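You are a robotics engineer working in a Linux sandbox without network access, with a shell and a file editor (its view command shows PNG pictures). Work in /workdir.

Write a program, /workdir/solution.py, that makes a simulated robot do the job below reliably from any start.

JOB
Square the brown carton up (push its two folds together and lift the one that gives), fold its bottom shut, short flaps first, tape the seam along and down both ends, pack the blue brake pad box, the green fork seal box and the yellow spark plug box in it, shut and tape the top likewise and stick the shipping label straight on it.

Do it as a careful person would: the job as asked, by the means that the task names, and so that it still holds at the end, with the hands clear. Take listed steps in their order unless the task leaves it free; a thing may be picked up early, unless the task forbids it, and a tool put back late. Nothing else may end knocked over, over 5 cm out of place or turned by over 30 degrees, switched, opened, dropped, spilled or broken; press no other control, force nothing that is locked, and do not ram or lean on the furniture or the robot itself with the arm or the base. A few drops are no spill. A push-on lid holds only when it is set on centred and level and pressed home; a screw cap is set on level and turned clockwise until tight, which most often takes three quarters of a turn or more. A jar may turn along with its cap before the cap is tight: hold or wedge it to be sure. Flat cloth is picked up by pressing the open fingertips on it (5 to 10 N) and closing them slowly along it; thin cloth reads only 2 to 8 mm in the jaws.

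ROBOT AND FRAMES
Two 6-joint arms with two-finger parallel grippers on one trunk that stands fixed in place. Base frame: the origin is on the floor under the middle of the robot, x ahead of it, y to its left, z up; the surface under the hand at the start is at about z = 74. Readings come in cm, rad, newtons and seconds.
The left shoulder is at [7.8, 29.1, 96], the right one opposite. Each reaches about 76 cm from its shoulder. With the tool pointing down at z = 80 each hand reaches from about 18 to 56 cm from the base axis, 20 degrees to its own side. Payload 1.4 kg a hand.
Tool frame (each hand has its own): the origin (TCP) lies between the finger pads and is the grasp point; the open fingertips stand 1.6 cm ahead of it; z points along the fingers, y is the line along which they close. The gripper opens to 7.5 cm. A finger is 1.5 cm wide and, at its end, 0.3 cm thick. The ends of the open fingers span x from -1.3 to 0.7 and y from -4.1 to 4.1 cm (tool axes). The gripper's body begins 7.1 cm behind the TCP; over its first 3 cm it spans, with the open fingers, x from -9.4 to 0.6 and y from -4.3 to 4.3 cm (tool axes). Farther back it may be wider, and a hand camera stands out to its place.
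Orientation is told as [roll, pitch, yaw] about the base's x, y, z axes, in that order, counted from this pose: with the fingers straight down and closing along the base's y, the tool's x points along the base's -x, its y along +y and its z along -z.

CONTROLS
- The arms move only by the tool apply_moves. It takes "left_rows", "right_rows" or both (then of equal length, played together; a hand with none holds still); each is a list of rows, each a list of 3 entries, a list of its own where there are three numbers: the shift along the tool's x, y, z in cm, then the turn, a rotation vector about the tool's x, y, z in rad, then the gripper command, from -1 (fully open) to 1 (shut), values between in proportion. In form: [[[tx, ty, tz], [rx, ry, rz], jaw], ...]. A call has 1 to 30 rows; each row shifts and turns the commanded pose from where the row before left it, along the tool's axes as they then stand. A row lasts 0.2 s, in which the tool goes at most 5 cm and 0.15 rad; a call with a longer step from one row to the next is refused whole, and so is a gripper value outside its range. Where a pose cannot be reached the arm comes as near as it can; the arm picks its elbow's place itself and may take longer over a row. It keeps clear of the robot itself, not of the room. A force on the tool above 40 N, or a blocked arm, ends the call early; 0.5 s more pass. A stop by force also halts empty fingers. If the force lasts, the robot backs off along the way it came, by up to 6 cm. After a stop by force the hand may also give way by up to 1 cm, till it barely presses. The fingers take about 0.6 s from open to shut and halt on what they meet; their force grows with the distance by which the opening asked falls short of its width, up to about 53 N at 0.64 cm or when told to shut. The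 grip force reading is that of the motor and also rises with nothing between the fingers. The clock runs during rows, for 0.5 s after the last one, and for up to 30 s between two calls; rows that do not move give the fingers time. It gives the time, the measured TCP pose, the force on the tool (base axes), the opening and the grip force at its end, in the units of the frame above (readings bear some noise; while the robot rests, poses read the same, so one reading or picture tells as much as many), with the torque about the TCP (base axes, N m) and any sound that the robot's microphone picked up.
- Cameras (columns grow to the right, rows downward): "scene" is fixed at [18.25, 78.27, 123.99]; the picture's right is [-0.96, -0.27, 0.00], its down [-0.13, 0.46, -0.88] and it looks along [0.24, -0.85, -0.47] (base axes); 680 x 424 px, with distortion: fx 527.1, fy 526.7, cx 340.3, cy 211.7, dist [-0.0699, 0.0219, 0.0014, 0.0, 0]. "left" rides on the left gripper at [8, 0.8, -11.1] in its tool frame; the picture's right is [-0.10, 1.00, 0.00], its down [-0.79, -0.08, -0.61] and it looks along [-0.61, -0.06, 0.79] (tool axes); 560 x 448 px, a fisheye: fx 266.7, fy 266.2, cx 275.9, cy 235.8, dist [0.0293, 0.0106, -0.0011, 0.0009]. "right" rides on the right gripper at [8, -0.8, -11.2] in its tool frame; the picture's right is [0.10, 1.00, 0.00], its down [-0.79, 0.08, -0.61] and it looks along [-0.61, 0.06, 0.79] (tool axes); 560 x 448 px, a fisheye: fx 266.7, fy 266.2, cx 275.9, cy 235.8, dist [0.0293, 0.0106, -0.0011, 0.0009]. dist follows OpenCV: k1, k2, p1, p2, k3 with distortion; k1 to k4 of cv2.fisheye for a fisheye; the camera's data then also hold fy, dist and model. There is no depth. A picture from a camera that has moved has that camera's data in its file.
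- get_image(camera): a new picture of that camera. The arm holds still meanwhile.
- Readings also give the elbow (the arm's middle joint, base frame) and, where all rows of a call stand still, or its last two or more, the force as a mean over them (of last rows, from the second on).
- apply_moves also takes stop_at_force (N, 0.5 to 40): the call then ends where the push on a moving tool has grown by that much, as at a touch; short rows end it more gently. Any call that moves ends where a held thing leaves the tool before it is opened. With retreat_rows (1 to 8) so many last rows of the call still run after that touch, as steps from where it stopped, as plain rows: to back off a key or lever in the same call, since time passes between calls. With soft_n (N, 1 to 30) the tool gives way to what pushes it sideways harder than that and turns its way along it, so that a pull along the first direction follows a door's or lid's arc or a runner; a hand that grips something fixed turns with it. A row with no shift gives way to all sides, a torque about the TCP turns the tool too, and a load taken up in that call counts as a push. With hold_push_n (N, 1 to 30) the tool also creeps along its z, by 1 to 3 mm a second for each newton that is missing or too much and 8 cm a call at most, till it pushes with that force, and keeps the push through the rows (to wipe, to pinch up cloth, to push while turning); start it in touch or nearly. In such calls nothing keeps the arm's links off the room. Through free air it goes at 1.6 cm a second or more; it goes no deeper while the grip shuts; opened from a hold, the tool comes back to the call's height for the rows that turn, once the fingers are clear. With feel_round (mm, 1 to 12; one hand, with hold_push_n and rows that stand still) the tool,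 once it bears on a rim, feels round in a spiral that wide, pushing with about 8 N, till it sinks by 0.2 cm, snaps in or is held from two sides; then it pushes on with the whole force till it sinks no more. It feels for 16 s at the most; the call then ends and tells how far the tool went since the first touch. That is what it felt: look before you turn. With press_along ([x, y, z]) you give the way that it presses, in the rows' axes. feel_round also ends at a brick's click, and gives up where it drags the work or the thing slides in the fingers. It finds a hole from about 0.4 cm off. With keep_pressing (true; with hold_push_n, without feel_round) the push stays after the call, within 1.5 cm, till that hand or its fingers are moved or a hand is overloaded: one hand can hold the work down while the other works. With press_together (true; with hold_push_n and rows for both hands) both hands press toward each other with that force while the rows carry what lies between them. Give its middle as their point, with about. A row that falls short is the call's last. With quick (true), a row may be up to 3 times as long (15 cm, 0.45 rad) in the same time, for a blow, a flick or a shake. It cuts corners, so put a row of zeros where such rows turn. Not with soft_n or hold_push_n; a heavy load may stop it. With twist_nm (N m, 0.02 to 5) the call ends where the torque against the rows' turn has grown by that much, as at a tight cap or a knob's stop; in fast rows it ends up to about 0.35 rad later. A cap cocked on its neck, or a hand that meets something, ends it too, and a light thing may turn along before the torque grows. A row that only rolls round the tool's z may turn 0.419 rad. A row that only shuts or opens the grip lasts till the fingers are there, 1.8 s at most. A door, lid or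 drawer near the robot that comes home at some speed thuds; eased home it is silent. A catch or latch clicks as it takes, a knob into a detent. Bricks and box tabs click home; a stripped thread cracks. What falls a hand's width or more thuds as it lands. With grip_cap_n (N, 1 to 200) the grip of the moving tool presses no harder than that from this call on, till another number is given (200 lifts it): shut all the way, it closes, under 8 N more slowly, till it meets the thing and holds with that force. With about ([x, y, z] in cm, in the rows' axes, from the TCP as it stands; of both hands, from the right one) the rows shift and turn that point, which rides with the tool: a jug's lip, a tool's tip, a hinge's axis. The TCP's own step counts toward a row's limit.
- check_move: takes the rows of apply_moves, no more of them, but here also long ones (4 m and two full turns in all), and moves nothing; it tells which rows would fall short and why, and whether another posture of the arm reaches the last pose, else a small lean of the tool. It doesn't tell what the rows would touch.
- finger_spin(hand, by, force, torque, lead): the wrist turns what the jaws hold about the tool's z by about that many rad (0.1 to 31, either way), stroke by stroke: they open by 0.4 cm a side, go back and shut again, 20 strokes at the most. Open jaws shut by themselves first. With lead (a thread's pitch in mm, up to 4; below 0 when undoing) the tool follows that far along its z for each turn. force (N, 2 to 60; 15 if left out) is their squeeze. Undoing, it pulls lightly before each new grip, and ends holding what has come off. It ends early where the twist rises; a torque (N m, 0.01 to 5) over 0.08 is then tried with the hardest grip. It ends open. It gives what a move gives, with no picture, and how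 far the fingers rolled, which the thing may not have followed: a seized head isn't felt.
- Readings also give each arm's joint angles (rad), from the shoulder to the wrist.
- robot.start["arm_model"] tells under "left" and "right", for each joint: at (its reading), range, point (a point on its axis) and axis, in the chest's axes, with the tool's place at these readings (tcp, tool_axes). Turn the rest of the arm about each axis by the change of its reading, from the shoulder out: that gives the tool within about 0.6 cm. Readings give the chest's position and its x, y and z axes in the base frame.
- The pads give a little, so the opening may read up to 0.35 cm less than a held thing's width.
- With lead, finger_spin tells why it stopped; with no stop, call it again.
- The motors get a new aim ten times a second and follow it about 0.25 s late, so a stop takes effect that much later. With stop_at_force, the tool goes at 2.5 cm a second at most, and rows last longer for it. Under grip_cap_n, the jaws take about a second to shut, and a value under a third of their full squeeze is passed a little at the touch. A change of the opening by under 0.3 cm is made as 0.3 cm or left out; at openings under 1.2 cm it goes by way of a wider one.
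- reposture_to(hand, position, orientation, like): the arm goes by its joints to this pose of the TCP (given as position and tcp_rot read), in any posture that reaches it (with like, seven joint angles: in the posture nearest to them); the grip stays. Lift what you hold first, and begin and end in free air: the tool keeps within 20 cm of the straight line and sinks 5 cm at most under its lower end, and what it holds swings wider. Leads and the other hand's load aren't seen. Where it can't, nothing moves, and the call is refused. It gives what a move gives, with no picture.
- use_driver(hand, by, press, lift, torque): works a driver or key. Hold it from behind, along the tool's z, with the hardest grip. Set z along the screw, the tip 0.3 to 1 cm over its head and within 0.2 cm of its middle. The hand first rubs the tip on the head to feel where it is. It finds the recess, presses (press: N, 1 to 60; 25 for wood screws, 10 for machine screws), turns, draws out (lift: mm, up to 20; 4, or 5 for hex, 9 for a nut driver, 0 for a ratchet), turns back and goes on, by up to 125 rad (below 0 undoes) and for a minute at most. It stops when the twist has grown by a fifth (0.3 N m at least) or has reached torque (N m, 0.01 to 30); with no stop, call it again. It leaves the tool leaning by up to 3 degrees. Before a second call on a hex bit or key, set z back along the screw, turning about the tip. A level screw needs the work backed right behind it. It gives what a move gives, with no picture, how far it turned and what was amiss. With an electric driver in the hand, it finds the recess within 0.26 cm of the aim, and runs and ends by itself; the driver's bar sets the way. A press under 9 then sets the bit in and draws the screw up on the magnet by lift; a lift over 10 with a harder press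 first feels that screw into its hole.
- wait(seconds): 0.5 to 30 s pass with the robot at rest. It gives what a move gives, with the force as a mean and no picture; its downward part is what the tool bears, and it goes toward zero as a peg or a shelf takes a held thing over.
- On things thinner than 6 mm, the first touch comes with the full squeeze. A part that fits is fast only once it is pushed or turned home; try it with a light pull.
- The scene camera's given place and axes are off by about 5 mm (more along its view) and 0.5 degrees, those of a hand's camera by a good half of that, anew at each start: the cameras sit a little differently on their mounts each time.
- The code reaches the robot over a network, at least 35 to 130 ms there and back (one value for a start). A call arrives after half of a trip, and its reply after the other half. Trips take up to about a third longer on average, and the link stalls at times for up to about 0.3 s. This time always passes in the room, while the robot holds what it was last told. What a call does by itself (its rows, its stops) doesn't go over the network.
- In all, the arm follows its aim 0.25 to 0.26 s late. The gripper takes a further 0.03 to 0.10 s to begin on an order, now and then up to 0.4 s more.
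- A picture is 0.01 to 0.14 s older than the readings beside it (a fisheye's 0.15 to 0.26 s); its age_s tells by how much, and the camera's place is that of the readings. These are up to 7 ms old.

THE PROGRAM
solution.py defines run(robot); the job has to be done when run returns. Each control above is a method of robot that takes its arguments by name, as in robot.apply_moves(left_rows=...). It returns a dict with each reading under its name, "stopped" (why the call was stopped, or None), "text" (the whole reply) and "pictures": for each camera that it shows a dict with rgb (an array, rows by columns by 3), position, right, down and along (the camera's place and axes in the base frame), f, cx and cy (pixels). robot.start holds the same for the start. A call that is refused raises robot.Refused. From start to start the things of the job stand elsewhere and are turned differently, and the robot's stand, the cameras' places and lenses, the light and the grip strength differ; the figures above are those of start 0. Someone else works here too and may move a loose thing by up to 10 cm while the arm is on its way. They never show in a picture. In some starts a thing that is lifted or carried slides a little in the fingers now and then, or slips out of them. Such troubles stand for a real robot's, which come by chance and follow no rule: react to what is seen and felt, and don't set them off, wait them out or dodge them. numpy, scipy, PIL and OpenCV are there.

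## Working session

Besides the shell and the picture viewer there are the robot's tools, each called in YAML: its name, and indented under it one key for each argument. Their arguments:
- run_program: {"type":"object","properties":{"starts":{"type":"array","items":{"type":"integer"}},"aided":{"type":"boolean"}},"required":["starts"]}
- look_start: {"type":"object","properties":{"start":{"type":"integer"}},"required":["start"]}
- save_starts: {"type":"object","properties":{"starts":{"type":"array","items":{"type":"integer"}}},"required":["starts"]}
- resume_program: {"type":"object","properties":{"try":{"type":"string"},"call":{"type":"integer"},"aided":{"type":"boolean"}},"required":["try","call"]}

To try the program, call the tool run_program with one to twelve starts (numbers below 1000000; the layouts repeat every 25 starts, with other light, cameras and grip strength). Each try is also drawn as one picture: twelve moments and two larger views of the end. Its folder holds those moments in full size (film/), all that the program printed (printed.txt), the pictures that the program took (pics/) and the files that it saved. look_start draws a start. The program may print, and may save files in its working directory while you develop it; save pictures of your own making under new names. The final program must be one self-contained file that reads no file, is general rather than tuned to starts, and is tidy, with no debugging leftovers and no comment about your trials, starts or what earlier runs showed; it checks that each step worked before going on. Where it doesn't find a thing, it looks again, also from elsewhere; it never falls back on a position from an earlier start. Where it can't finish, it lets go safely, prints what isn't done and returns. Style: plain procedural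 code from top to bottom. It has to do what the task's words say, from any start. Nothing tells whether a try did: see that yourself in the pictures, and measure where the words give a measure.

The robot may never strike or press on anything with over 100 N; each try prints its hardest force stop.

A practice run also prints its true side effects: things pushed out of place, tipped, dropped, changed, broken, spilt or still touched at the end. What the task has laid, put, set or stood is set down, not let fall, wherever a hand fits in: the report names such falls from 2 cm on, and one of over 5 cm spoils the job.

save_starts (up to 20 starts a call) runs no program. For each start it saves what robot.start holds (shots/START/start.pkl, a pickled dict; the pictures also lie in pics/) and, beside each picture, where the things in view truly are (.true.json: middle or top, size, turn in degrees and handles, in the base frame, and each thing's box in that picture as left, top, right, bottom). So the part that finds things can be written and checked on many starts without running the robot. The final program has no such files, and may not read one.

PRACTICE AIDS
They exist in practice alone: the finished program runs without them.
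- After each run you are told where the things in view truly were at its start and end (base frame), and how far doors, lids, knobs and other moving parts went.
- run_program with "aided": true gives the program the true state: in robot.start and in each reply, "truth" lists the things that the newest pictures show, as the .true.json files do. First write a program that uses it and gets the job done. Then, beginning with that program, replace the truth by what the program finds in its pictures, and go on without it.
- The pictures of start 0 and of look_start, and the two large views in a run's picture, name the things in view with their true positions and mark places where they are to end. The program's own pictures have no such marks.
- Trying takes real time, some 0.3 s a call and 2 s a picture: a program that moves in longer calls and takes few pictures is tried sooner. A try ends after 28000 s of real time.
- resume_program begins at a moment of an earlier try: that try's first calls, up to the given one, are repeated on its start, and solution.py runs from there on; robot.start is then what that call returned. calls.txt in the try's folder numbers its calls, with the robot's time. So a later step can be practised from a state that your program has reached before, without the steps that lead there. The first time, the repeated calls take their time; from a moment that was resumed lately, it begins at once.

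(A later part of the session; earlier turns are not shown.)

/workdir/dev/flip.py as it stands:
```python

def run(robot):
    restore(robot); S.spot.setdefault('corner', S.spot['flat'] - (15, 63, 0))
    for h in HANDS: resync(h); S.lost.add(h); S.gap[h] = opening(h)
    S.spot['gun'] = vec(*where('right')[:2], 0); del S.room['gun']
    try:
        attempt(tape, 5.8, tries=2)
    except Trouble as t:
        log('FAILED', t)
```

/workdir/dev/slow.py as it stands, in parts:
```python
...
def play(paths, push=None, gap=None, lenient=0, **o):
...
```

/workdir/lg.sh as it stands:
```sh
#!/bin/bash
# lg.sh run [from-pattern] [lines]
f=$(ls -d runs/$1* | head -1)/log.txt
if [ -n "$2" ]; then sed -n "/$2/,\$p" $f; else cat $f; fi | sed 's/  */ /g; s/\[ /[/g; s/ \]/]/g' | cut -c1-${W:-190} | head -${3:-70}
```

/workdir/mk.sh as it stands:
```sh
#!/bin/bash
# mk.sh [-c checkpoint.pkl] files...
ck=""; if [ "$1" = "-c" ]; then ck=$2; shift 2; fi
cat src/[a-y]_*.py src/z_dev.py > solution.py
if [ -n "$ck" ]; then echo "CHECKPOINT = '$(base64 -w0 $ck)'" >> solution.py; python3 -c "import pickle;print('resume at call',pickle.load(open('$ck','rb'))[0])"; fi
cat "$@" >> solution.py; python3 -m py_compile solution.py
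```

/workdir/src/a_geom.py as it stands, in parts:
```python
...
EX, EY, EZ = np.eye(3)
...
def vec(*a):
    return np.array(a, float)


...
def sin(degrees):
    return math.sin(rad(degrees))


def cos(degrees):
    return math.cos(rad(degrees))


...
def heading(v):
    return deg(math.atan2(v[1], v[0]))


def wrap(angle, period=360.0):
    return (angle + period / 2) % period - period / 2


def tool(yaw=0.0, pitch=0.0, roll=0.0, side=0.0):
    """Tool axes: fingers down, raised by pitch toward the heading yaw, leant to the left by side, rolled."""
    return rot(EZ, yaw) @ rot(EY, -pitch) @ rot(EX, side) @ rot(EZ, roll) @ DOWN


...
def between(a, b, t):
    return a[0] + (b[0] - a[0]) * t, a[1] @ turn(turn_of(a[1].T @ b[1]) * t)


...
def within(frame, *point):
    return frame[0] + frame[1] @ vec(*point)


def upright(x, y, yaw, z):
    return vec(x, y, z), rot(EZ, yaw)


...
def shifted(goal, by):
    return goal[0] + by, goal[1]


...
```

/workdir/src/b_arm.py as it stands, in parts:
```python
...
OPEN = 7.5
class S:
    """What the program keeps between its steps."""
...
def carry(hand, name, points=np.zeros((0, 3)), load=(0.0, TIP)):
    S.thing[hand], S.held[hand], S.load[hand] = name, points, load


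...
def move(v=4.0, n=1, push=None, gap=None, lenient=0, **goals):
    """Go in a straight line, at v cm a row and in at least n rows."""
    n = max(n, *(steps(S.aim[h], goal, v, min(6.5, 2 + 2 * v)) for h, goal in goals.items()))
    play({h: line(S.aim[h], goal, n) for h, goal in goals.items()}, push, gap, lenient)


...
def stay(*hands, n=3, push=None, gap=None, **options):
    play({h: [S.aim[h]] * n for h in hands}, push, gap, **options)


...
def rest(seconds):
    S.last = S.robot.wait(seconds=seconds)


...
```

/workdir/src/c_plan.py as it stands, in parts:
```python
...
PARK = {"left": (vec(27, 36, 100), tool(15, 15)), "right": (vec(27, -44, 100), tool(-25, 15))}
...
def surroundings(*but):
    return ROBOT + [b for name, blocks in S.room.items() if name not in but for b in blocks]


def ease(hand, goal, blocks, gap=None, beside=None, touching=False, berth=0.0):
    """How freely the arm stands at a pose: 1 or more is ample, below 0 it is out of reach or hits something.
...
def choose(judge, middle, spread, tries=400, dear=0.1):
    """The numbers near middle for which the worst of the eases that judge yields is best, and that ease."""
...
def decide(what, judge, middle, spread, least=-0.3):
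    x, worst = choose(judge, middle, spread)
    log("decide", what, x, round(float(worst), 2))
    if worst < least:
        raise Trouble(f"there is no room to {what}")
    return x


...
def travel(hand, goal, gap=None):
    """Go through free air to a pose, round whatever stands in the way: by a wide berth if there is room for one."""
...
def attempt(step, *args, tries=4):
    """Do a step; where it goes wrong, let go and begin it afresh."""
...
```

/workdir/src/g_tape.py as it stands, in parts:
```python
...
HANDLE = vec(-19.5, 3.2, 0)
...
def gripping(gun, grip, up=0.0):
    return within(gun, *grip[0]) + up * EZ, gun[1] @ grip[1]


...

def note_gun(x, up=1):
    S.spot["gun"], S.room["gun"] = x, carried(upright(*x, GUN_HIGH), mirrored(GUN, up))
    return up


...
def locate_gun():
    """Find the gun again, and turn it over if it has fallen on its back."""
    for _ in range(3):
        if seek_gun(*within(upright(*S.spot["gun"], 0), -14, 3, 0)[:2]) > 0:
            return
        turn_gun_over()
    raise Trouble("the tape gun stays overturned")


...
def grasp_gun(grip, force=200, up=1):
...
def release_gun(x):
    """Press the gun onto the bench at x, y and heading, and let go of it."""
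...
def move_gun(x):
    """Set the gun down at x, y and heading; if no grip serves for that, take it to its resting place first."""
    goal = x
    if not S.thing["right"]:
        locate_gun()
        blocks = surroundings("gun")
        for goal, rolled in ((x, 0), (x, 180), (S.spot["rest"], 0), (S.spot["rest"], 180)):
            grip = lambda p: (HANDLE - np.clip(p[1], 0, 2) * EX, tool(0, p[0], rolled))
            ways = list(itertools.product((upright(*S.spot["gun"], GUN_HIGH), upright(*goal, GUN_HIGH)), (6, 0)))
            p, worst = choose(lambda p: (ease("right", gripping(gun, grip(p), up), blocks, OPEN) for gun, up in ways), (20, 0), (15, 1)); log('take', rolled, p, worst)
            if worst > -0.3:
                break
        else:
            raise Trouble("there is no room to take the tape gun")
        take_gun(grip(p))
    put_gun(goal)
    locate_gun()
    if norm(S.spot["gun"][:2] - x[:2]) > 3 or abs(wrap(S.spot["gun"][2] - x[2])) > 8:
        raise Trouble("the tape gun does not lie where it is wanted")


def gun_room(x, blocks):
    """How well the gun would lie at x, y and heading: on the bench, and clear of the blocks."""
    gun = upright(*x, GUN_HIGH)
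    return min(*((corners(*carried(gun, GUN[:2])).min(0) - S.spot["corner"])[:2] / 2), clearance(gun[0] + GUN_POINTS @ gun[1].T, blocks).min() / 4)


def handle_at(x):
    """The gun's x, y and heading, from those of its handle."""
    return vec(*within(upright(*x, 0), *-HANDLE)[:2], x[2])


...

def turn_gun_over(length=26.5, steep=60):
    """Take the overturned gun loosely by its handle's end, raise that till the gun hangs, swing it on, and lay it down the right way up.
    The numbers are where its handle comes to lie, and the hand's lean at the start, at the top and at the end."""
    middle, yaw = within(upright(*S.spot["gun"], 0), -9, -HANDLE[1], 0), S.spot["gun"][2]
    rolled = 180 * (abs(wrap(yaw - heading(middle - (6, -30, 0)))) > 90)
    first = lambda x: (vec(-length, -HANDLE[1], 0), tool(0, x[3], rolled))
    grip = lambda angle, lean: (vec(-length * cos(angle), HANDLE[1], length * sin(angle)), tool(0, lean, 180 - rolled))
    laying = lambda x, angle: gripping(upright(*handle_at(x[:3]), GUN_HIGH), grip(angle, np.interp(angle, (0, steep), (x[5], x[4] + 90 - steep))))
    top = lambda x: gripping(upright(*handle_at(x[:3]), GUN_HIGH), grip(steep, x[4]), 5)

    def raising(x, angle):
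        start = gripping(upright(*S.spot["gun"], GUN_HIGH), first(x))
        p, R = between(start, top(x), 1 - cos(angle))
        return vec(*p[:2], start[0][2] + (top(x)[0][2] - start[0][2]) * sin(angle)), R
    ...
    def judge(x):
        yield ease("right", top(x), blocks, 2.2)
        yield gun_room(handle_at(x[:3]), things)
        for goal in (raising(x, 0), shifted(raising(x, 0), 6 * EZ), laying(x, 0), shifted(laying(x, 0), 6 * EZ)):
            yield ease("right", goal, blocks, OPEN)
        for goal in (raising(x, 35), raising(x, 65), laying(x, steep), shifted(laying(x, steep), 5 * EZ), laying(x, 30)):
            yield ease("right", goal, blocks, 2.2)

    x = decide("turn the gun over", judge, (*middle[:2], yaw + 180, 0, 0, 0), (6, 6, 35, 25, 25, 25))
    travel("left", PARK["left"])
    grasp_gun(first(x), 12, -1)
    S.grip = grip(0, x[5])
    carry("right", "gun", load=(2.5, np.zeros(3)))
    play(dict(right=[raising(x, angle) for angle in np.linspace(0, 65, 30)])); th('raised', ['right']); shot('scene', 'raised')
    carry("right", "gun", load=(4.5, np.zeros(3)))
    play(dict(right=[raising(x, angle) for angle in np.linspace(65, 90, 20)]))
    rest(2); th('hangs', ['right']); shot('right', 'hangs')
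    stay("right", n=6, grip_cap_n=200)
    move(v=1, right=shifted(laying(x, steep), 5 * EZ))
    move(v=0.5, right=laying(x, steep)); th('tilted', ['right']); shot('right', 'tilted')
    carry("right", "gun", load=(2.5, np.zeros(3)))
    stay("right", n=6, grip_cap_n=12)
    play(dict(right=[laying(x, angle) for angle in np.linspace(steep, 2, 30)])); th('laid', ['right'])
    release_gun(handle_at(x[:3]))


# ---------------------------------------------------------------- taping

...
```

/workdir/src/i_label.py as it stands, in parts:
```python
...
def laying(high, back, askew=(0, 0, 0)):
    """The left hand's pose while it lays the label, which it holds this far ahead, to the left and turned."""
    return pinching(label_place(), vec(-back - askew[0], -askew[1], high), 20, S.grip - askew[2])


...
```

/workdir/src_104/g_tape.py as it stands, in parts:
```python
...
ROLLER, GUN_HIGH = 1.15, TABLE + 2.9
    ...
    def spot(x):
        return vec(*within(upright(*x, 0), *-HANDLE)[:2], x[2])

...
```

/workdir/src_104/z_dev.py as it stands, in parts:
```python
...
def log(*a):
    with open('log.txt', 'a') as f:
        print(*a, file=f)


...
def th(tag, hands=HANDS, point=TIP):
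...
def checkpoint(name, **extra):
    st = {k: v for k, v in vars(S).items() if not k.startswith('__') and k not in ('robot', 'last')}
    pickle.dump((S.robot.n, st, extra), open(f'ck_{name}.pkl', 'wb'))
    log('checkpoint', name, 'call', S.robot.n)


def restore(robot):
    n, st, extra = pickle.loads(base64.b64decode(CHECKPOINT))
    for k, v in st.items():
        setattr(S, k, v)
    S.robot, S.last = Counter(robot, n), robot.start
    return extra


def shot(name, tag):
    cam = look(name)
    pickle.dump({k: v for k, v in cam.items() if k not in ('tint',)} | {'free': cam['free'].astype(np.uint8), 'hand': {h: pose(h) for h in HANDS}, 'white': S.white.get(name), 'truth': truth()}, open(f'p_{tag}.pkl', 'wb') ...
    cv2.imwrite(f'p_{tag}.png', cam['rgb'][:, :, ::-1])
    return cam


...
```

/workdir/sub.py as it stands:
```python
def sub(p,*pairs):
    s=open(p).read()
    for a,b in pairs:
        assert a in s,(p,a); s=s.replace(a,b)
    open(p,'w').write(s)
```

```bash
cd /workdir && W=220 ./lg.sh 119 "" 40; cat runs/119*/printed.txt | tail -5; head -8 runs/119*/calls.txt | cut -c1-200
```

```text
== tape 5.8
regain left True 0.7/2
 !! 345 ['0.7/1', '3.3/6'] heard: thud, thud
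regain right True 1.1/2
carton [0. 0.02 0.07 92.44 48.12 47.63] [0.93 0.53 0.9] [0.98 0.92 0.99] err [0.18 -0.83 0.] spread 0.11 sq 87.6
gun 1 [34.99 -38.46 100.] 0.34 0.0 0.0
gun -1 [28.68 -39.57 100.] 0.34 0.0 0.11
gun 1 [64.99 -67.53 27.88] 0.57 0.78 0.96
gun 1 [65.1 -67.88 27.61] 0.72 0.66 0.96
take 0 [62.41 -0.] -5.022129164277008
take 180 [41.5 -0.01] -5.370048577019897
take 0 [62.41 -0.] -5.022129164277008
take 180 [41.5 -0.01] -5.370048577019897
TROUBLE there is no room to take the tape gun
== tape 5.8
carton [0.02 -0.07 -0.11 92.03 48.36 46.42] [0.94 0.57 0.89] [0.98 0.91 0.99] err [0.2 -0.9 0.] spread 0.10 sq 87.6
gun 1 [65.26 -67.81 27.31] 0.64 0.74 0.96
gun 1 [65.31 -67.73 27.39] 0.64 0.73 0.96
take 0 [64.88 -0.] -4.6971136133561755
take 180 [42.79 -0.01] -5.136244787487076
take 0 [64.88 -0.] -4.6971136133561755
take 180 [42.79 -0.01] -5.136244787487076
TROUBLE there is no room to take the tape gun
FAILED there is no room to take the tape gun
1 3.7 s apply_moves
2 4.5 s reposture_to
3 5.2 s reposture_to
4 5.3 s get_image
5 9.4 s apply_moves
6 10.6 s apply_moves
7 10.6 s get_image
8 15.8 s apply_moves
```

View /workdir/runs/119_start307/film.png

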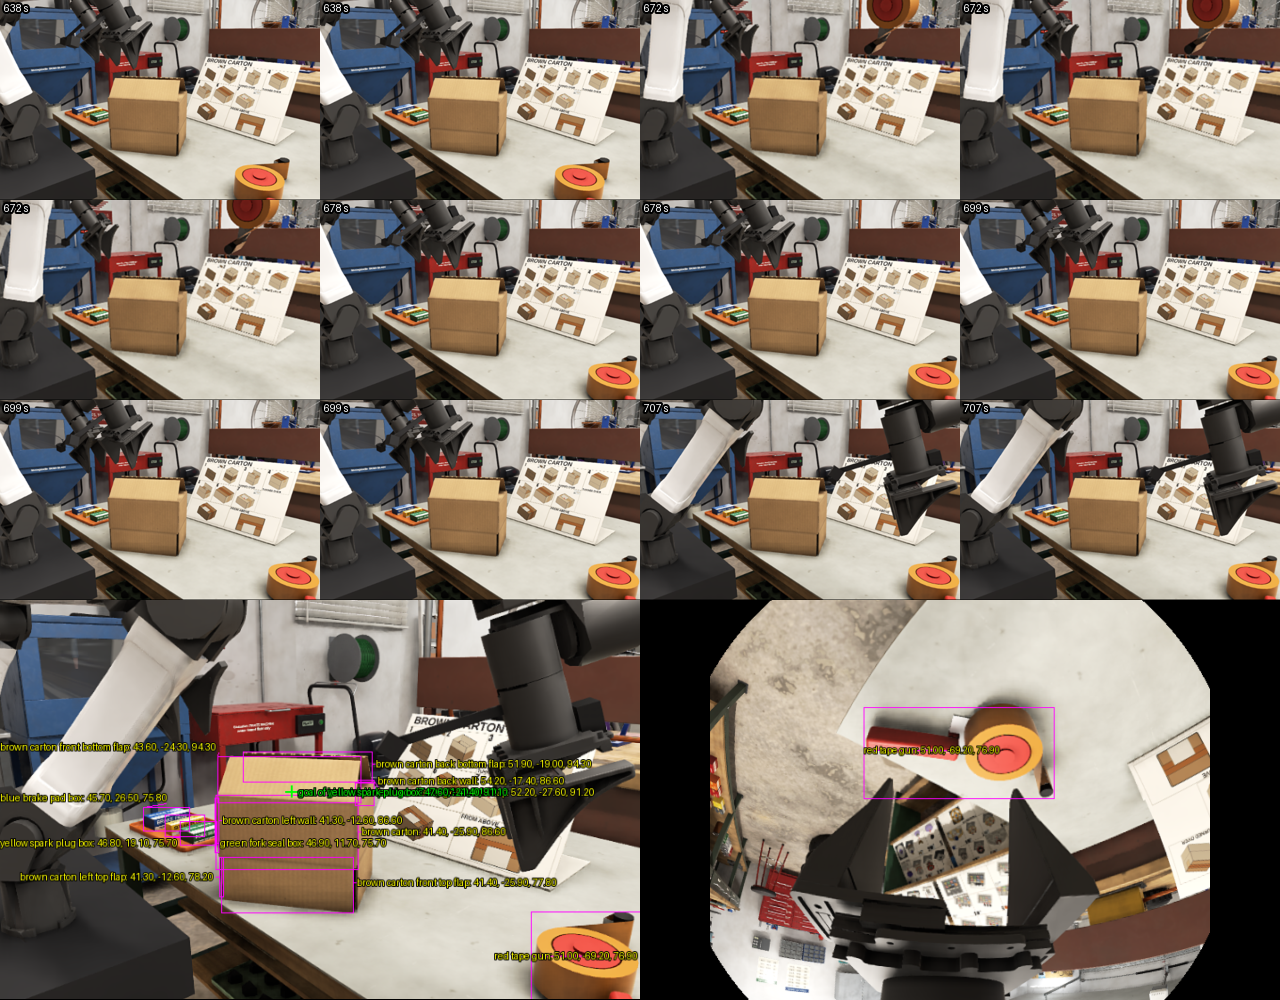

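```bash
cd /workdir && python3 - <<'E'
from sub import sub
sub('src/g_tape.py',
("""            grip = lambda p: (HANDLE - np.clip(p[1], 0, 2) * EX, tool(0, p[0], rolled))
""","""            grip = lambda p: handle_grip(HANDLE - np.clip(p[1], 0, 2) * EX, p[0], rolled, p[2])
"""),
("(20, 0), (15, 1)); log","(20, 0, 0), (15, 1, 12)); log"),
("""def note_gun(""","""def handle_grip(point, pitch, rolled, side):
    \"\"\"A grip on the handle. To reach far, the hand may lean aside, and then grips a little higher.\"\"\"
    side = np.sign(side) * np.clip(abs(side) - 6, 0, 30)
    return point + EZ * abs(side) / 28, tool(0, pitch, rolled, side)


def note_gun("""),
("    first = lambda x: (vec(-length, -HANDLE[1], 0), tool(0, x[3], rolled))","    first = lambda x: handle_grip(vec(-length, -HANDLE[1], 0), x[3], rolled, x[6])"),
("yaw + 180, 0, 0, 0), (6, 6, 35, 25, 25, 25))","yaw + 180, 0, 0, 0, 0), (6, 6, 35, 25, 25, 25, 12))"),
("and the hand's lean at the start, at the top and at the end.","the hand's pitch at the start, the top and the end, and its lean at the start."))
s=open('src/g_tape.py').read()
f=s[s.index('def turn_gun_over'):s.index('# ---------------------------------------------------------------- taping')]
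f=f.replace('turn_gun_over','spoil').replace('-HANDLE[1]','@@').replace('HANDLE[1]','-HANDLE[1]').replace('@@','HANDLE[1]').replace('12, -1)','12, 1)').replace("'raised')","'raised0')").replace("'hangs')","'hangs0')").replace("'tilted')","'tilted0')")
open('dev/flip2.py','w').write('\n'+f+'''
def run(robot):
    restore(robot); S.spot.setdefault('corner', S.spot['flat'] - (15, 63, 0))
    try:
        locate_gun(); spoil(); checkpoint('spoilt')
        attempt(tape, 5.8, tries=2)
    except Trouble as t:
        log('FAILED', t)
''')
E
./mk.sh -c runs/109_start307/ck_folded.pkl dev/flip.py
```

```text
resume at call 342
```

resume_program:
  try: "109_start307"
  call: 362
  aided: true

```text
start 307: the program ran to its end; ended at 759 s after 55 calls; force stops 0; side effects: none; picture: runs/120_start307/film.png
truly, at the start (base frame, cm): brown carton middle [53.0, -17.0, 74.2], turned -90.0 degrees; blue brake pad box middle [45.7, 26.5, 75.8], turned 6.0 degrees; brown carton inside top [48.5, -17.0, 81.8], turned -90.0 degrees; green fork seal box middle [46.9, 11.7, 75.7], turned 5.0 degrees; yellow spark plug box middle [46.8, 19.1, 75.7], turned 7.0 degrees; shipping label middle [63.1, 6.1, 81.5], turned -107.0 degrees; orange spares tray middle [46.4, 19.1, 74.7], turned -84.0 degrees; brown carton left bottom flap middle [44.5, -13.5, 74.8], turned to 0.0 degrees (shut 90.0, open 0.0); brown carton front bottom flap middle [44.1, -17.0, 74.2], turned to 0.0 degrees (shut 90.0, open 0.0); brown carton left wall middle [53.0, -13.5, 74.8], turned to 2.0 degrees (shut 90.0, open 0.0); brown carton back bottom flap middle [44.1, -32.0, 75.1], turned to 0.0 degrees (shut 90.0, open 0.0); brown carton right bottom flap middle [44.5,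 -35.5, 74.4], turned to -0.0 degrees (shut 90.0, open 0.0); brown carton back wall middle [53.0, -32.0, 75.1], turned to 178.0 degrees (shut 90.0, open 0.0); label feeder middle [65.6, 5.3, 77.7], turned -107.0 degrees; brown carton left top flap middle [61.5, -13.5, 74.8], turned to 0.0 degrees (shut 90.0, open 0.0); brown carton right wall middle [53.0, -35.5, 74.4], turned to 2.0 degrees (shut 90.0, open 0.0)
truly, at the end (base frame, cm): brown carton middle [41.4, -25.9, 86.6], turned -54.0 degrees; blue brake pad box middle [45.7, 26.5, 75.8], turned 6.0 degrees; brown carton inside top [47.6, -21.4, 91.1], turned -54.0 degrees; green fork seal box middle [46.9, 11.7, 75.7], turned 5.0 degrees; yellow spark plug box middle [46.8, 19.1, 75.7], turned 7.0 degrees; shipping label middle [63.1, 6.1, 81.5], turned -107.0 degrees; brown carton left bottom flap middle [43.4, -15.8, 91.0], turned to 94.7 degrees (shut 90.0, open 0.0); brown carton left wall middle [41.3, -12.6, 86.6], turned to 87.6 degrees (shut 90.0, open 0.0); brown carton front bottom flap middle [43.6, -24.3, 94.3], turned to 46.8 degrees (shut 90.0, open 0.0); brown carton back bottom flap middle [51.9, -19.0, 94.3], turned to 46.9 degrees (shut 90.0, open 0.0); brown carton right bottom flap middle [52.2, -27.6, 91.2], turned to 92.4 degrees (shut 90.0, open 0.0); brown carton left top flap middle [41.3, -12.6, 78.2], turned to -0.0 degrees (shut 90.0, open 0.0); brown carton right wall middle [54.3, -30.7, 86.6], turned to 87.6 degrees (shut 90.0, open 0.0); brown carton back wall middle [54.2, -17.4, 86.6], turned to 92.4 degrees (shut 90.0, open 0.0); brown carton front top flap middle [41.4, -25.9, 77.8], turned to 0.9 degrees (shut 90.0, open 0.0); brown carton back top flap middle [54.2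, -17.4, 77.8], turned to 0.6 degrees (shut 90.0, open 0.0)
truly, parts that move: brown carton left bottom flap turns from 90 (shut) to 0 (open) degrees: 0 at the start, 0 to 94.7 on the way, 94.7 at the end; brown carton front bottom flap turns from 90 (shut) to 0 (open) degrees: 0 at the start, 0 to 46.8 on the way, 46.8 at the end; brown carton left wall turns from 90 (shut) to 0 (open) degrees: 2 at the start, 2 to 87.6 on the way, 87.6 at the end; brown carton back bottom flap turns from 90 (shut) to 0 (open) degrees: 0 at the start, 0 to 46.9 on the way, 46.9 at the end; brown carton right bottom flap turns from 90 (shut) to 0 (open) degrees: -0 at the start, -0 to 92.4 on the way, 92.4 at the end; brown carton back wall turns from 90 (shut) to 0 (open) degrees: 178 at the start, 92.4 to 178 on the way, 92.4 at the end; brown carton left top flap turns from 90 (shut) to 0 (open) degrees: 0 at the start, 0 to 0 on the way, -0 at the end; brown carton right wall turns from 90 (shut) to 0 (open) degrees: 2 at the start, 2 to 87.6 on the way, 87.6 at the end
```

```bash
cd /workdir && W=200 ./lg.sh 120 "" 45 | grep -v "^roll"; ./mk.sh -c runs/109_start307/ck_folded.pkl dev/flip2.py
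```

```text
== tape 5.8
regain left True 0.7/1
 !! 345 ['0.7/1', '3.3/6'] heard: thud, thud
regain right True 1.1/2
carton [0. -0.01 0.03 92.46 48.17 47.84] [0.93 0.54 0.9] [0.98 0.92 0.99] err [0.18 -0.85 0.] spread 0.12 sq 87.6
gun 1 [34.99 -37.96 100.] 0.34 0.0 0.0
gun -1 [28.68 -39.07 100.] 0.34 0.0 0.12
gun 1 [62.52 -67.34 29.79] 0.57 0.81 0.96
gun 1 [62.56 -67.59 29.82] 0.73 0.67 0.96
take 0 [28.24 0.02 -23.92] 1.0
gun again [0.04 0.12 0.51] 0.7407407407407407
gun #366 [41.4, -25.9, 86.6] -54.0 90 bb=47 fb=47 lb=95 rb=92 ft=1 lw=88 R[45. -74.4 78.6] e[-0.2 0.2 -0.7] F[0 0 -6] g2.2 d6.0/7
put #369 [41.4, -25.9, 86.6] -54.0 90 bb=47 fb=47 lb=95 rb=92 ft=1 lw=88 R[41.1 -68.6 77.4] e[-0.1 0.3 1.1] F[-3 0 6] g2.2 d2.5/2
gun 1 [60.02 -67.71 14.16] 0.78 0.73 0.96
TROUBLE the tape gun does not lie where it is wanted
== tape 5.8
carton [0.06 -0.03 0.02 92.36 48.2 45.94] [0.94 0.64 0.86] [0.98 0.92 0.99] err [0.24 -0.87 0.] spread 0.11 sq 87.6
gun 1 [60.18 -67.68 14.08] 0.79 0.71 0.96
gun again [-0.32 -0.13 0.06] 0.7073170731707317
gun #393 [41.4, -25.9, 86.6] -54.0 90 bb=47 fb=47 lb=95 rb=92 ft=1 lw=88 R[40.5 -69.4 78.2] e[0. -0. -0.1] F[0 0 -6] g2.2 d4.8/7
 !! 395 ['1.0/2', '3.6/6'] heard: thud | stopped in row 6 (right hand): the held thing left the tool; the commanded pose is now the measured one
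regain left True 0.0/0
regain right True 0.0/0
TROUBLE a move was stopped in row 6 (right hand): the held thing left the tool; the commanded pose is now the measured one
FAILED a move was stopped in row 6 (right hand): the held thing left the tool; the commanded pose is now the measured one
resume at call 342
```

resume_program:
  try: "109_start307"
  call: 342
  aided: true

```text
start 307: the program ran to its end; ended at 793 s after 71 calls; force stops 0; side effects: none; picture: runs/121_start307/film.png
truly, at the start (base frame, cm): brown carton middle [53.0, -17.0, 74.2], turned -90.0 degrees; blue brake pad box middle [45.7, 26.5, 75.8], turned 6.0 degrees; brown carton inside top [48.5, -17.0, 81.8], turned -90.0 degrees; green fork seal box middle [46.9, 11.7, 75.7], turned 5.0 degrees; yellow spark plug box middle [46.8, 19.1, 75.7], turned 7.0 degrees; shipping label middle [63.1, 6.1, 81.5], turned -107.0 degrees; orange spares tray middle [46.4, 19.1, 74.7], turned -84.0 degrees; brown carton left bottom flap middle [44.5, -13.5, 74.8], turned to 0.0 degrees (shut 90.0, open 0.0); brown carton front bottom flap middle [44.1, -17.0, 74.2], turned to 0.0 degrees (shut 90.0, open 0.0); brown carton left wall middle [53.0, -13.5, 74.8], turned to 2.0 degrees (shut 90.0, open 0.0); brown carton back bottom flap middle [44.1, -32.0, 75.1], turned to 0.0 degrees (shut 90.0, open 0.0); brown carton right bottom flap middle [44.5, -35.5, 74.4], turned to -0.0 degrees (shut 90.0, open 0.0); brown carton back wall middle [53.0, -32.0, 75.1], turned to 178.0 degrees (shut 90.0, open 0.0); label feeder middle [65.6, 5.3, 77.7], turned -107.0 degrees; brown carton left top flap middle [61.5, -13.5, 74.8], turned to 0.0 degrees (shut 90.0, open 0.0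); brown carton right wall middle [53.0, -35.5, 74.4], turned to 2.0 degrees (shut 90.0, open 0.0)
truly, at the end (base frame, cm): brown carton middle [41.5, -25.8, 86.6], turned -54.0 degrees; blue brake pad box middle [45.7, 26.5, 75.8], turned 6.0 degrees; brown carton inside top [47.7, -21.3, 91.1], turned -54.0 degrees; green fork seal box middle [46.9, 11.7, 75.7], turned 5.0 degrees; yellow spark plug box middle [46.8, 19.1, 75.7], turned 7.0 degrees; shipping label middle [63.1, 6.1, 81.5], turned -107.0 degrees; brown carton left bottom flap middle [43.4, -15.7, 91.0], turned to 94.7 degrees (shut 90.0, open 0.0); brown carton left wall middle [41.3, -12.5, 86.6], turned to 87.4 degrees (shut 90.0, open 0.0); brown carton front bottom flap middle [43.7, -24.2, 94.3], turned to 46.8 degrees (shut 90.0, open 0.0); brown carton back bottom flap middle [52.0, -18.9, 94.3], turned to 46.9 degrees (shut 90.0, open 0.0); brown carton left top flap middle [41.3, -12.5, 78.2], turned to -0.0 degrees (shut 90.0, open 0.0); brown carton back wall middle [54.2, -17.3, 86.6], turned to 92.6 degrees (shut 90.0, open 0.0); brown carton right bottom flap middle [52.3, -27.4, 91.2], turned to 92.4 degrees (shut 90.0, open 0.0); brown carton back top flap middle [54.2, -17.3, 77.8], turned to 0.6 degrees (shut 90.0, open 0.0); brown carton front top flap middle [41.5, -25.8, 77.8], turned to 0.9 degrees (shut 90.0, open 0.0); brown carton right wall middle [54.5, -30.6, 86.6], turned to 87.4 degrees (shut 90.0, open 0.0)
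truly, parts that move: brown carton left bottom flap turns from 90 (shut) to 0 (open) degrees: 0 at the start, 0 to 94.7 on the way, 94.7 at the end; brown carton front bottom flap turns from 90 (shut) to 0 (open) degrees: 0 at the start, 0 to 46.8 on the way, 46.8 at the end; brown carton left wall turns from 90 (shut) to 0 (open) degrees: 2 at the start, 2 to 87.6 on the way, 87.4 at the end; brown carton back bottom flap turns from 90 (shut) to 0 (open) degrees: 0 at the start, 0 to 46.9 on the way, 46.9 at the end; brown carton right bottom flap turns from 90 (shut) to 0 (open) degrees: -0 at the start, -0 to 92.4 on the way, 92.4 at the end; brown carton back wall turns from 90 (shut) to 0 (open) degrees: 178 at the start, 92.4 to 178 on the way, 92.6 at the end; brown carton left top flap turns from 90 (shut) to 0 (open) degrees: 0 at the start, 0 to 0 on the way, -0 at the end; brown carton right wall turns from 90 (shut) to 0 (open) degrees: 2 at the start, 2 to 87.6 on the way, 87.4 at the end
```

```bash
cd /workdir && W=200 ./lg.sh 121 "" 45 | grep -v "^roll"
```

```text
gun 1 [58.94 -63.03 25.49] 0.78 0.69 0.96
decide turn the gun over [48.44 -57.8 255.89 -13.9 37.99 3.35 -22.82] 0.51
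gun again [-0.05 -0.18 -0.25] 0.8913043478260869
raised #355 [41.4, -25.9, 86.6] -54.0 90 fb=47 rb=92 rw=88 R[37.7 -66.8 99.9] e[0.1 0.1 -0.9] F[2 -1 -5] g2.2 d3.9/5
hangs #358 [41.4, -25.9, 86.6] -54.0 90 fb=47 rb=92 ft=1 rw=88 R[40.7 -63. 103.3] e[0.2 0.1 -0.2] F[6 -2 -3] g2.2 d3.6/6
tilted #362 [41.4, -25.9, 86.6] -54.0 90 bb=47 fb=47 rb=92 ft=1 rw=88 R[40.6 -63.6 99.1] e[0.3 0.1 0.1] F[0 0 -2] g2.2 d1.7/6
laid #365 [41.4, -25.9, 86.6] -54.0 90 bb=47 fb=47 lb=95 rb=92 ft=1 rw=88 R[44.6 -50. 76.9] e[0.6 -0.5 0.7] F[-1 0 0] g2.2 d1.4/2
put #366 [41.4, -25.9, 86.6] -54.0 90 bb=47 fb=47 lb=95 rb=92 ft=1 rw=88 R[44.4 -49.6 75.6] e[0.5 -0.2 0.3] F[1 -1 2] g2.2 d1.9/3
checkpoint spoilt call 368
== tape 5.8
carton [0.1 0.04 0.22 92.51 47.99 48.96] [0.95 0.69 0.81] [0.98 0.9 1.] err [0.28 -0.8 0.] spread 0.10 sq 87.6
gun 1 [51.37 -29.59 78.8] 0.83 0.58 0.0
gun -1 [42.43 -74.71 -101.22] 0.83 0.76 0.07
gun 1 [51.07 -29.03 79.37] 0.77 0.36 0.0
gun -1 [42.6 -74.07 -100.68] 0.77 0.65 0.22
decide turn the gun over [40.2 -57.42 30.56 7.23 37.05 -2.82 19.44] 0.61
gun again [-0.51 -1.67 -0.75] 0.8260869565217391
raised #389 [41.4, -25.9, 86.6] -54.0 90 bb=47 fb=47 lb=95 rb=92 ft=1 rw=88 R[45.1 -52. 100.1] e[-0.3 -0. -0.6] F[-5 4 -6] g2.2 d1.6/3
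hangs #392 [41.4, -25.9, 86.6] -54.0 90 bb=47 fb=47 lb=95 rb=92 ft=1 rw=88 R[46.2 -54.1 103.3] e[-0.1 -0.3 -0.2] F[4 -4 -3] g2.2 d3.5/6
tilted #396 [41.4, -25.9, 86.6] -54.0 90 bb=47 fb=47 lb=95 rb=92 ft=1 rw=88 R[46.8 -54. 98.5] e[-0. -0.4 -0.5] F[0 1 -2] g2.2 d2.3/8
 !! 399 ['0.4/0', '17.5/43'] stopped in row 13 (right hand): the held thing left the tool; the commanded pose is now the measured one
regain left True 0.0/0
regain right True 0.1/0
TROUBLE a move was stopped in row 13 (right hand): the held thing left the tool; the commanded pose is now the measured one
== tape 5.8
carton [0.05 0.1 0.35 92.63 48. 45.69] [0.8 0.74 0.75] [0.93 0.92 1.] err [0.26 -0.81 0.] spread 0.11 sq 87.4
gun 1 [24.23 -55.25 35.] 0.35 0.0 0.0
gun -1 [-13.12 -81.4 -145.] 0.35 0.0 0.0
gun 1 [27.38 -20.73 145.99] 0.51 0.56 0.0
gun -1 [65.52 -46.45 -33.98] 0.51 0.98 0.44
decide turn the gun over [55.77 -39.49 219.86 4.07 -73.37 -24.18 -1.21] -0.57
TROUBLE there is no room to turn the gun over
FAILED there is no room to turn the gun over
```

```bash
cd /workdir && python3 - <<'E'
import cv2,glob,numpy as np
fs=[f for t in ('hangs0','tilted0','raised','hangs','tilted') for f in glob.glob(f'runs/121*/p_{t}.png')]+[sorted(glob.glob('runs/121*/film/*'))[-1]]
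ims=[cv2.resize(cv2.imread(f),(520,400)) for f in fs]
cv2.imwrite('v/a.png',np.vstack([np.hstack(ims[:3]),np.hstack(ims[3:])]))
E
```

```text
(no output)
```

View /workdir/v/a.png

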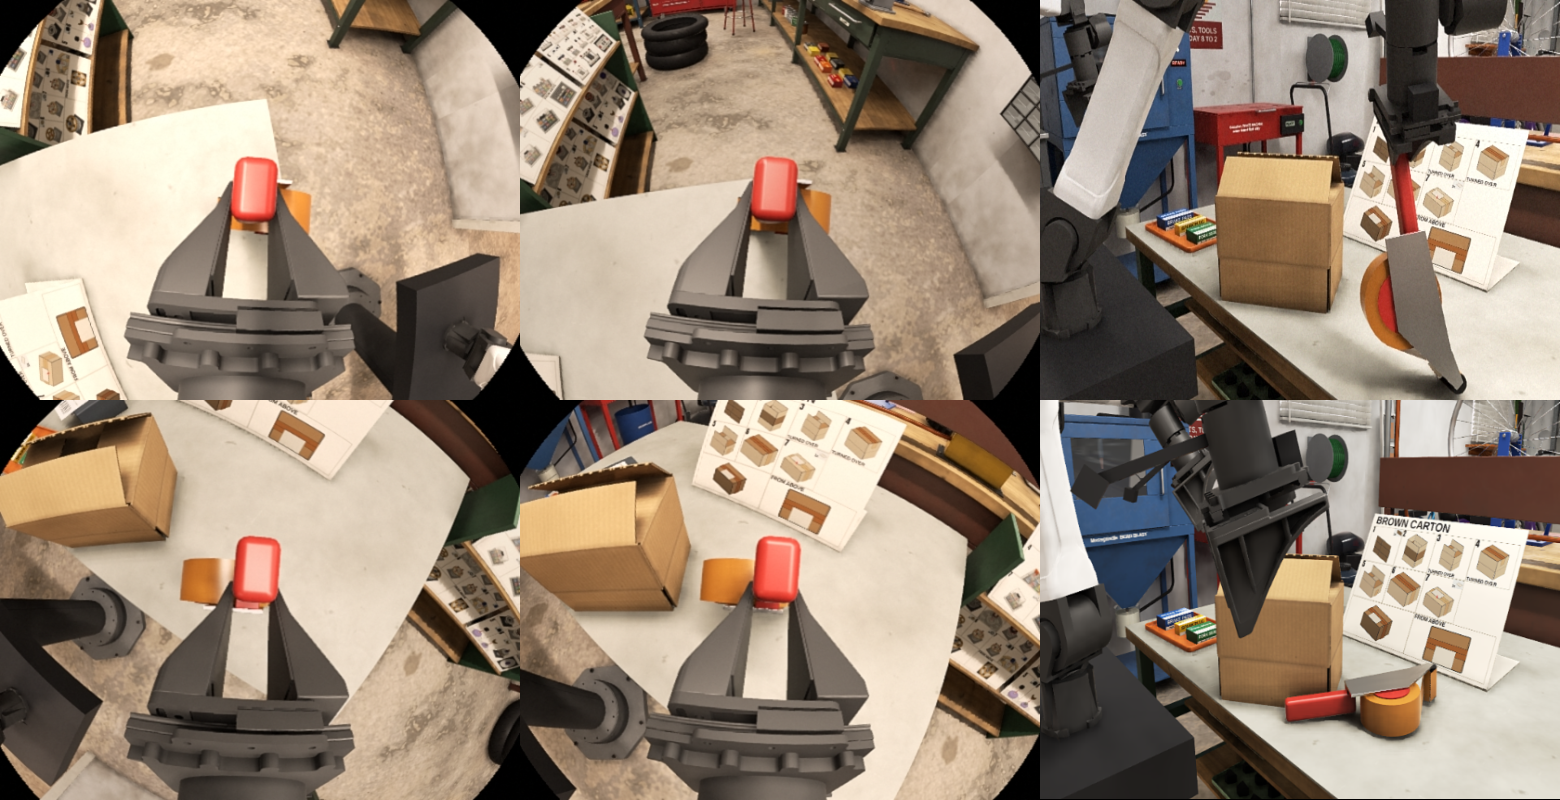

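```bash
cd /workdir && python3 - <<'E'
s=open('src/g_tape.py').read()
f=s[s.index('def turn_gun_over'):s.index('# ---------------------------------------------------------------- taping')]
f=f.replace("shot('right', 'hangs')","shot('scene', 'hangs')").replace("shot('right', 'tilted')","shot('scene', 'tilted')")
f=f.replace("""    play(dict(right=[laying(x, angle) for angle in np.linspace(steep, 2, 30)])); th('laid', ['right'])""","""    for k, (a, b) in enumerate(((60, 50), (50, 40), (40, 25), (25, 2))):
        play(dict(right=[laying(x, angle) for angle in np.linspace(a, b, 7)])); th('laid', ['right']); shot('scene', f'l{k}')""")
open('dev/flip3.py','w').write('\n'+f+'''
def run(robot):
    restore(robot)
    try:
        locate_gun()
    except Trouble as t:
        log('FAILED', t)
''')
E
./mk.sh -c runs/121_start307/ck_spoilt.pkl dev/flip3.py; grep -c . runs/121*/calls.txt; sed -n 366,372p runs/121*/calls.txt
```

```text
resume at call 368
413
366 693.9 s apply_moves
367 695.9 s apply_moves
368 697.1 s apply_moves
369 702.8 s apply_moves
370 706.9 s apply_moves
371 707.7 s apply_moves
372 707.7 s get_image
```

resume_program:
  try: "121_start307"
  call: 368
  aided: true

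```text
start 307: the program ran to its end; ended at 758 s after 31 calls; force stops 0; side effects: none; picture: runs/122_start307/film.png
truly, at the start (base frame, cm): brown carton middle [53.0, -17.0, 74.2], turned -90.0 degrees; blue brake pad box middle [45.7, 26.5, 75.8], turned 6.0 degrees; brown carton inside top [48.5, -17.0, 81.8], turned -90.0 degrees; green fork seal box middle [46.9, 11.7, 75.7], turned 5.0 degrees; yellow spark plug box middle [46.8, 19.1, 75.7], turned 7.0 degrees; shipping label middle [63.1, 6.1, 81.5], turned -107.0 degrees; orange spares tray middle [46.4, 19.1, 74.7], turned -84.0 degrees; brown carton left bottom flap middle [44.5, -13.5, 74.8], turned to 0.0 degrees (shut 90.0, open 0.0); brown carton front bottom flap middle [44.1, -17.0, 74.2], turned to 0.0 degrees (shut 90.0, open 0.0); brown carton left wall middle [53.0, -13.5, 74.8], turned to 2.0 degrees (shut 90.0, open 0.0); brown carton back bottom flap middle [44.1, -32.0, 75.1], turned to 0.0 degrees (shut 90.0, open 0.0); brown carton right bottom flap middle [44.5, -35.5, 74.4], turned to -0.0 degrees (shut 90.0, open 0.0); brown carton back wall middle [53.0, -32.0, 75.1], turned to 178.0 degrees (shut 90.0, open 0.0); label feeder middle [65.6, 5.3, 77.7], turned -107.0 degrees; brown carton left top flap middle [61.5, -13.5, 74.8], turned to 0.0 degrees (shut 90.0, open 0.0); brown carton right wall middle [53.0, -35.5, 74.4], turned to 2.0 degrees (shut 90.0, open 0.0)
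truly, at the end (base frame, cm): brown carton middle [41.4, -25.9, 86.6], turned -54.0 degrees; blue brake pad box middle [45.7, 26.5, 75.8], turned 6.0 degrees; brown carton inside top [47.6, -21.4, 91.1], turned -54.0 degrees; green fork seal box middle [46.9, 11.7, 75.7], turned 5.0 degrees; yellow spark plug box middle [46.8, 19.1, 75.7], turned 7.0 degrees; shipping label middle [63.1, 6.1, 81.5], turned -107.0 degrees; red tape gun middle [51.8, -49.0, 76.7], turned -7.0 degrees; brown carton right wall middle [54.3, -30.7, 86.6], turned to 87.6 degrees (shut 90.0, open 0.0); brown carton right bottom flap middle [52.2, -27.6, 91.2], turned to 92.4 degrees (shut 90.0, open 0.0); brown carton front bottom flap middle [43.6, -24.3, 94.3], turned to 46.8 degrees (shut 90.0, open 0.0); brown carton right top flap middle [54.3, -30.7, 78.2], turned to -0.0 degrees (shut 90.0, open 0.0); brown carton front top flap middle [41.4, -25.9, 77.8], turned to 0.9 degrees (shut 90.0, open 0.0); orange spares tray middle [46.4, 19.1, 74.7], turned -84.0 degrees; brown carton back bottom flap middle [51.9, -19.0, 94.3], turned to 46.9 degrees (shut 90.0, open 0.0); brown carton left bottom flap middle [43.4, -15.8, 91.0], turned to 94.7 degrees (shut 90.0, open 0.0); brown carton back wall middle [54.2, -17.4, 86.6], turned to 92.4 degrees (shut 90.0, open 0.0)
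truly, parts that move: brown carton left bottom flap turns from 90 (shut) to 0 (open) degrees: 0 at the start, 0 to 94.7 on the way, 94.7 at the end; brown carton front bottom flap turns from 90 (shut) to 0 (open) degrees: 0 at the start, 0 to 46.8 on the way, 46.8 at the end; brown carton left wall turns from 90 (shut) to 0 (open) degrees: 2 at the start, 2 to 87.6 on the way, 87.6 at the end; brown carton back bottom flap turns from 90 (shut) to 0 (open) degrees: 0 at the start, 0 to 46.9 on the way, 46.9 at the end; brown carton right bottom flap turns from 90 (shut) to 0 (open) degrees: -0 at the start, -0 to 92.4 on the way, 92.4 at the end; brown carton back wall turns from 90 (shut) to 0 (open) degrees: 178 at the start, 92.4 to 178 on the way, 92.4 at the end; brown carton left top flap turns from 90 (shut) to 0 (open) degrees: 0 at the start, 0 to 0 on the way, -0 at the end; brown carton right wall turns from 90 (shut) to 0 (open) degrees: 2 at the start, 2 to 87.6 on the way, 87.6 at the end
```

```bash
cd /workdir && W=200 ./lg.sh 122 "" 25 | cut -c1-12,85-200; python3 - <<'E'
import cv2,glob,numpy as np
fs=[f for t in ('hangs','tilted','l0','l1','l2','l3') for f in glob.glob(f'runs/122*/p_{t}.png')]
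ims=[cv2.imread(f)[:,230:] for f in fs]
while len(ims)<6: ims.append(0*ims[0])
cv2.imwrite('v/a.png',np.vstack([np.hstack(ims[:3]),np.hstack(ims[3:])]))
E
```

```text
gun 1 [51.28
gun -1 [42.3
gun 1 [51.06
gun -1 [42.5
decide turn 
gun again [-
raised #385 50.9 100.2] e[-0.3 -0. -0.5] F[-3 4 -6] g2.2 d1.5/3
hangs #388 [2.2 103.2] e[-0.1 -0.2 -0.2] F[3 -4 -3] g2.2 d3.4/6
tilted #392 52. 98.6] e[-0. -0.4 -0.4] F[0 -1 -3] g2.2 d2.2/7
laid #395 [4. 97.8] e[0.3 -0.2 1.7] F[-2 3 0] g2.2 d0.9/3
 !! 397 ['0.ol; the commanded pose is now the measured one
regain left 
regain right
FAILED a movommanded pose is now the measured one
```

View /workdir/v/a.png

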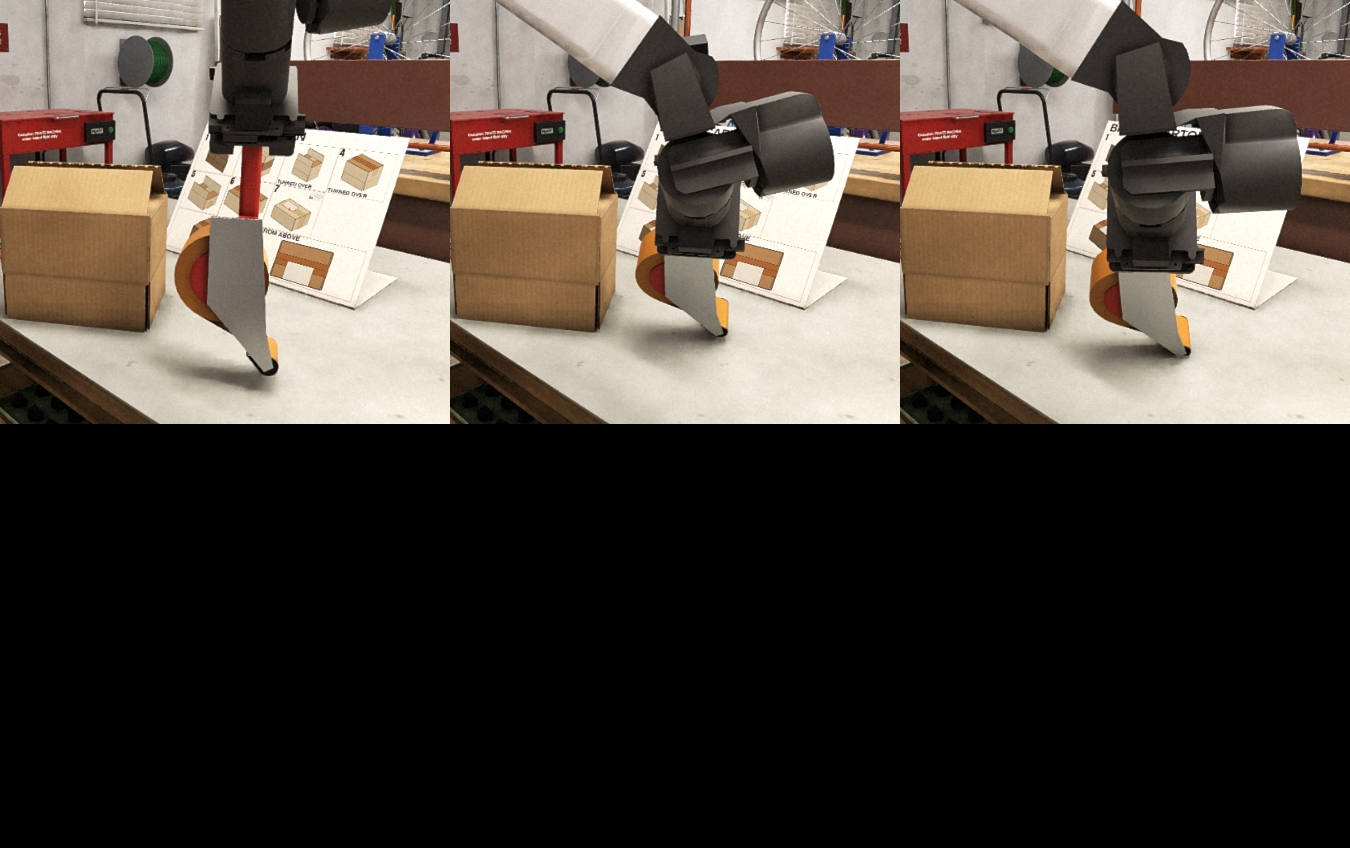

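```bash
cd /workdir && python3 - <<'E'
from sub import sub
s=open('src/g_tape.py').read()
old=s[s.index('def turn_gun_over'):s.index('# ---------------------------------------------------------------- taping')]
new='''def turn_gun_over(length=26.0, steep=60, drag=8):
    """Take the overturned gun loosely by its handle's end and raise that till the gun hangs; grip hard, swing it on, and lay it down
    the right way up, dragging its nose. The numbers tell where its handle comes to lie, and how the hand stands at the start, the top and the end."""
    middle, yaw = within(upright(*S.spot["gun"], 0), -9, -HANDLE[1], 0), S.spot["gun"][2]
    rolled = 180 * (abs(wrap(yaw - heading(middle - (6, -30, 0)))) > 90)
    first = lambda x: handle_grip(vec(-length, -HANDLE[1], 0), x[3], rolled, x[4])

    def grip(x, angle, tilt=90 - steep):
        point = vec(drag * angle / steep - length * cos(angle), HANDLE[1], length * sin(angle))
        return point, tool(0, np.interp(angle, (0, steep), (x[6], x[5] + tilt)), 180 - rolled)

    def laying(x, *how, up=0.0):
        return gripping(upright(*handle_at(x[:3]), GUN_HIGH), grip(x, *how), up)

    def raising(x, angle):
        start, top = gripping(upright(*S.spot["gun"], GUN_HIGH), first(x)), laying(x, steep, 0, up=5.5)
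        p, R = between(start, top, 1 - cos(angle))
        return vec(*p[:2], start[0][2] + (top[0][2] - start[0][2]) * sin(angle)), R

    blocks, things = surroundings("gun"), surroundings("gun", "table")

    def judge(x):
        yield ease("right", raising(x, 90), blocks, 2.2)
        for ahead in (0, drag):
            yield gun_room(handle_at(x[:3]) + ahead * vec(cos(x[2]), sin(x[2]), 0), things) + 0.3
        for goal in (raising(x, 0), shifted(raising(x, 0), 6 * EZ), laying(x, 0), laying(x, 0, up=6)):
            yield ease("right", goal, blocks, OPEN)
        for goal in (raising(x, 35), raising(x, 65), laying(x, steep), laying(x, steep, up=5.5), laying(x, 30)):
            yield ease("right", goal, blocks, 2.2)

    yaw = max((yaw + 180 + d for d in (0, -45, 45)), key=lambda a: choose(judge, (*middle[:2], a, 0, 0, 0, 0), (7, 7, 25, 25, 12, 25, 25))[1])
    x = decide("turn the gun over", judge, (*middle[:2], yaw, 0, 0, 0, 0), (7, 7, 25, 25, 12, 25, 25))
    travel("left", PARK["left"])
    grasp_gun(first(x), 12, -1)
    S.grip = grip(x, 0)
    for load, angles in ((2.5, np.linspace(0, 65, 30)), (4.5, np.linspace(65, 90, 20))):
        carry("right", "gun", load=(load, np.zeros(3)))
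        play(dict(right=[raising(x, angle) for angle in angles])); th('raised', ['right'])
    rest(2)
    stay("right", n=6, grip_cap_n=200)
    move(v=1, right=laying(x, steep, up=5.5))
    move(v=0.5, right=laying(x, steep)); th('tilted', ['right'])
    carry("right", "gun", load=(0.5, np.zeros(3)))
    play(dict(right=[laying(x, angle) for angle in np.linspace(steep, 2, 45)])); th('laid', ['right'])
    release_gun(handle_at(x[:3]))


'''
sub('src/g_tape.py',(old,new))
f=new.replace("""    play(dict(right=[laying(x, angle) for angle in np.linspace(steep, 2, 45)])); th('laid', ['right'])""","""    shot('scene', 'tilted')
    for k, (a, b) in enumerate(((60, 50), (50, 40), (40, 25), (25, 2))):
        play(dict(right=[laying(x, angle) for angle in np.linspace(a, b, 11)])); th('laid', ['right']); shot('scene', f'l{k}')""")
open('dev/flip3.py','w').write('\n'+f+'''
def run(robot):
    restore(robot)
    try:
        attempt(tape, 5.8, tries=2)
    except Trouble as t:
        log('FAILED', t)
''')
E
./mk.sh -c runs/121_start307/ck_spoilt.pkl dev/flip3.py
```

```text
resume at call 368
```

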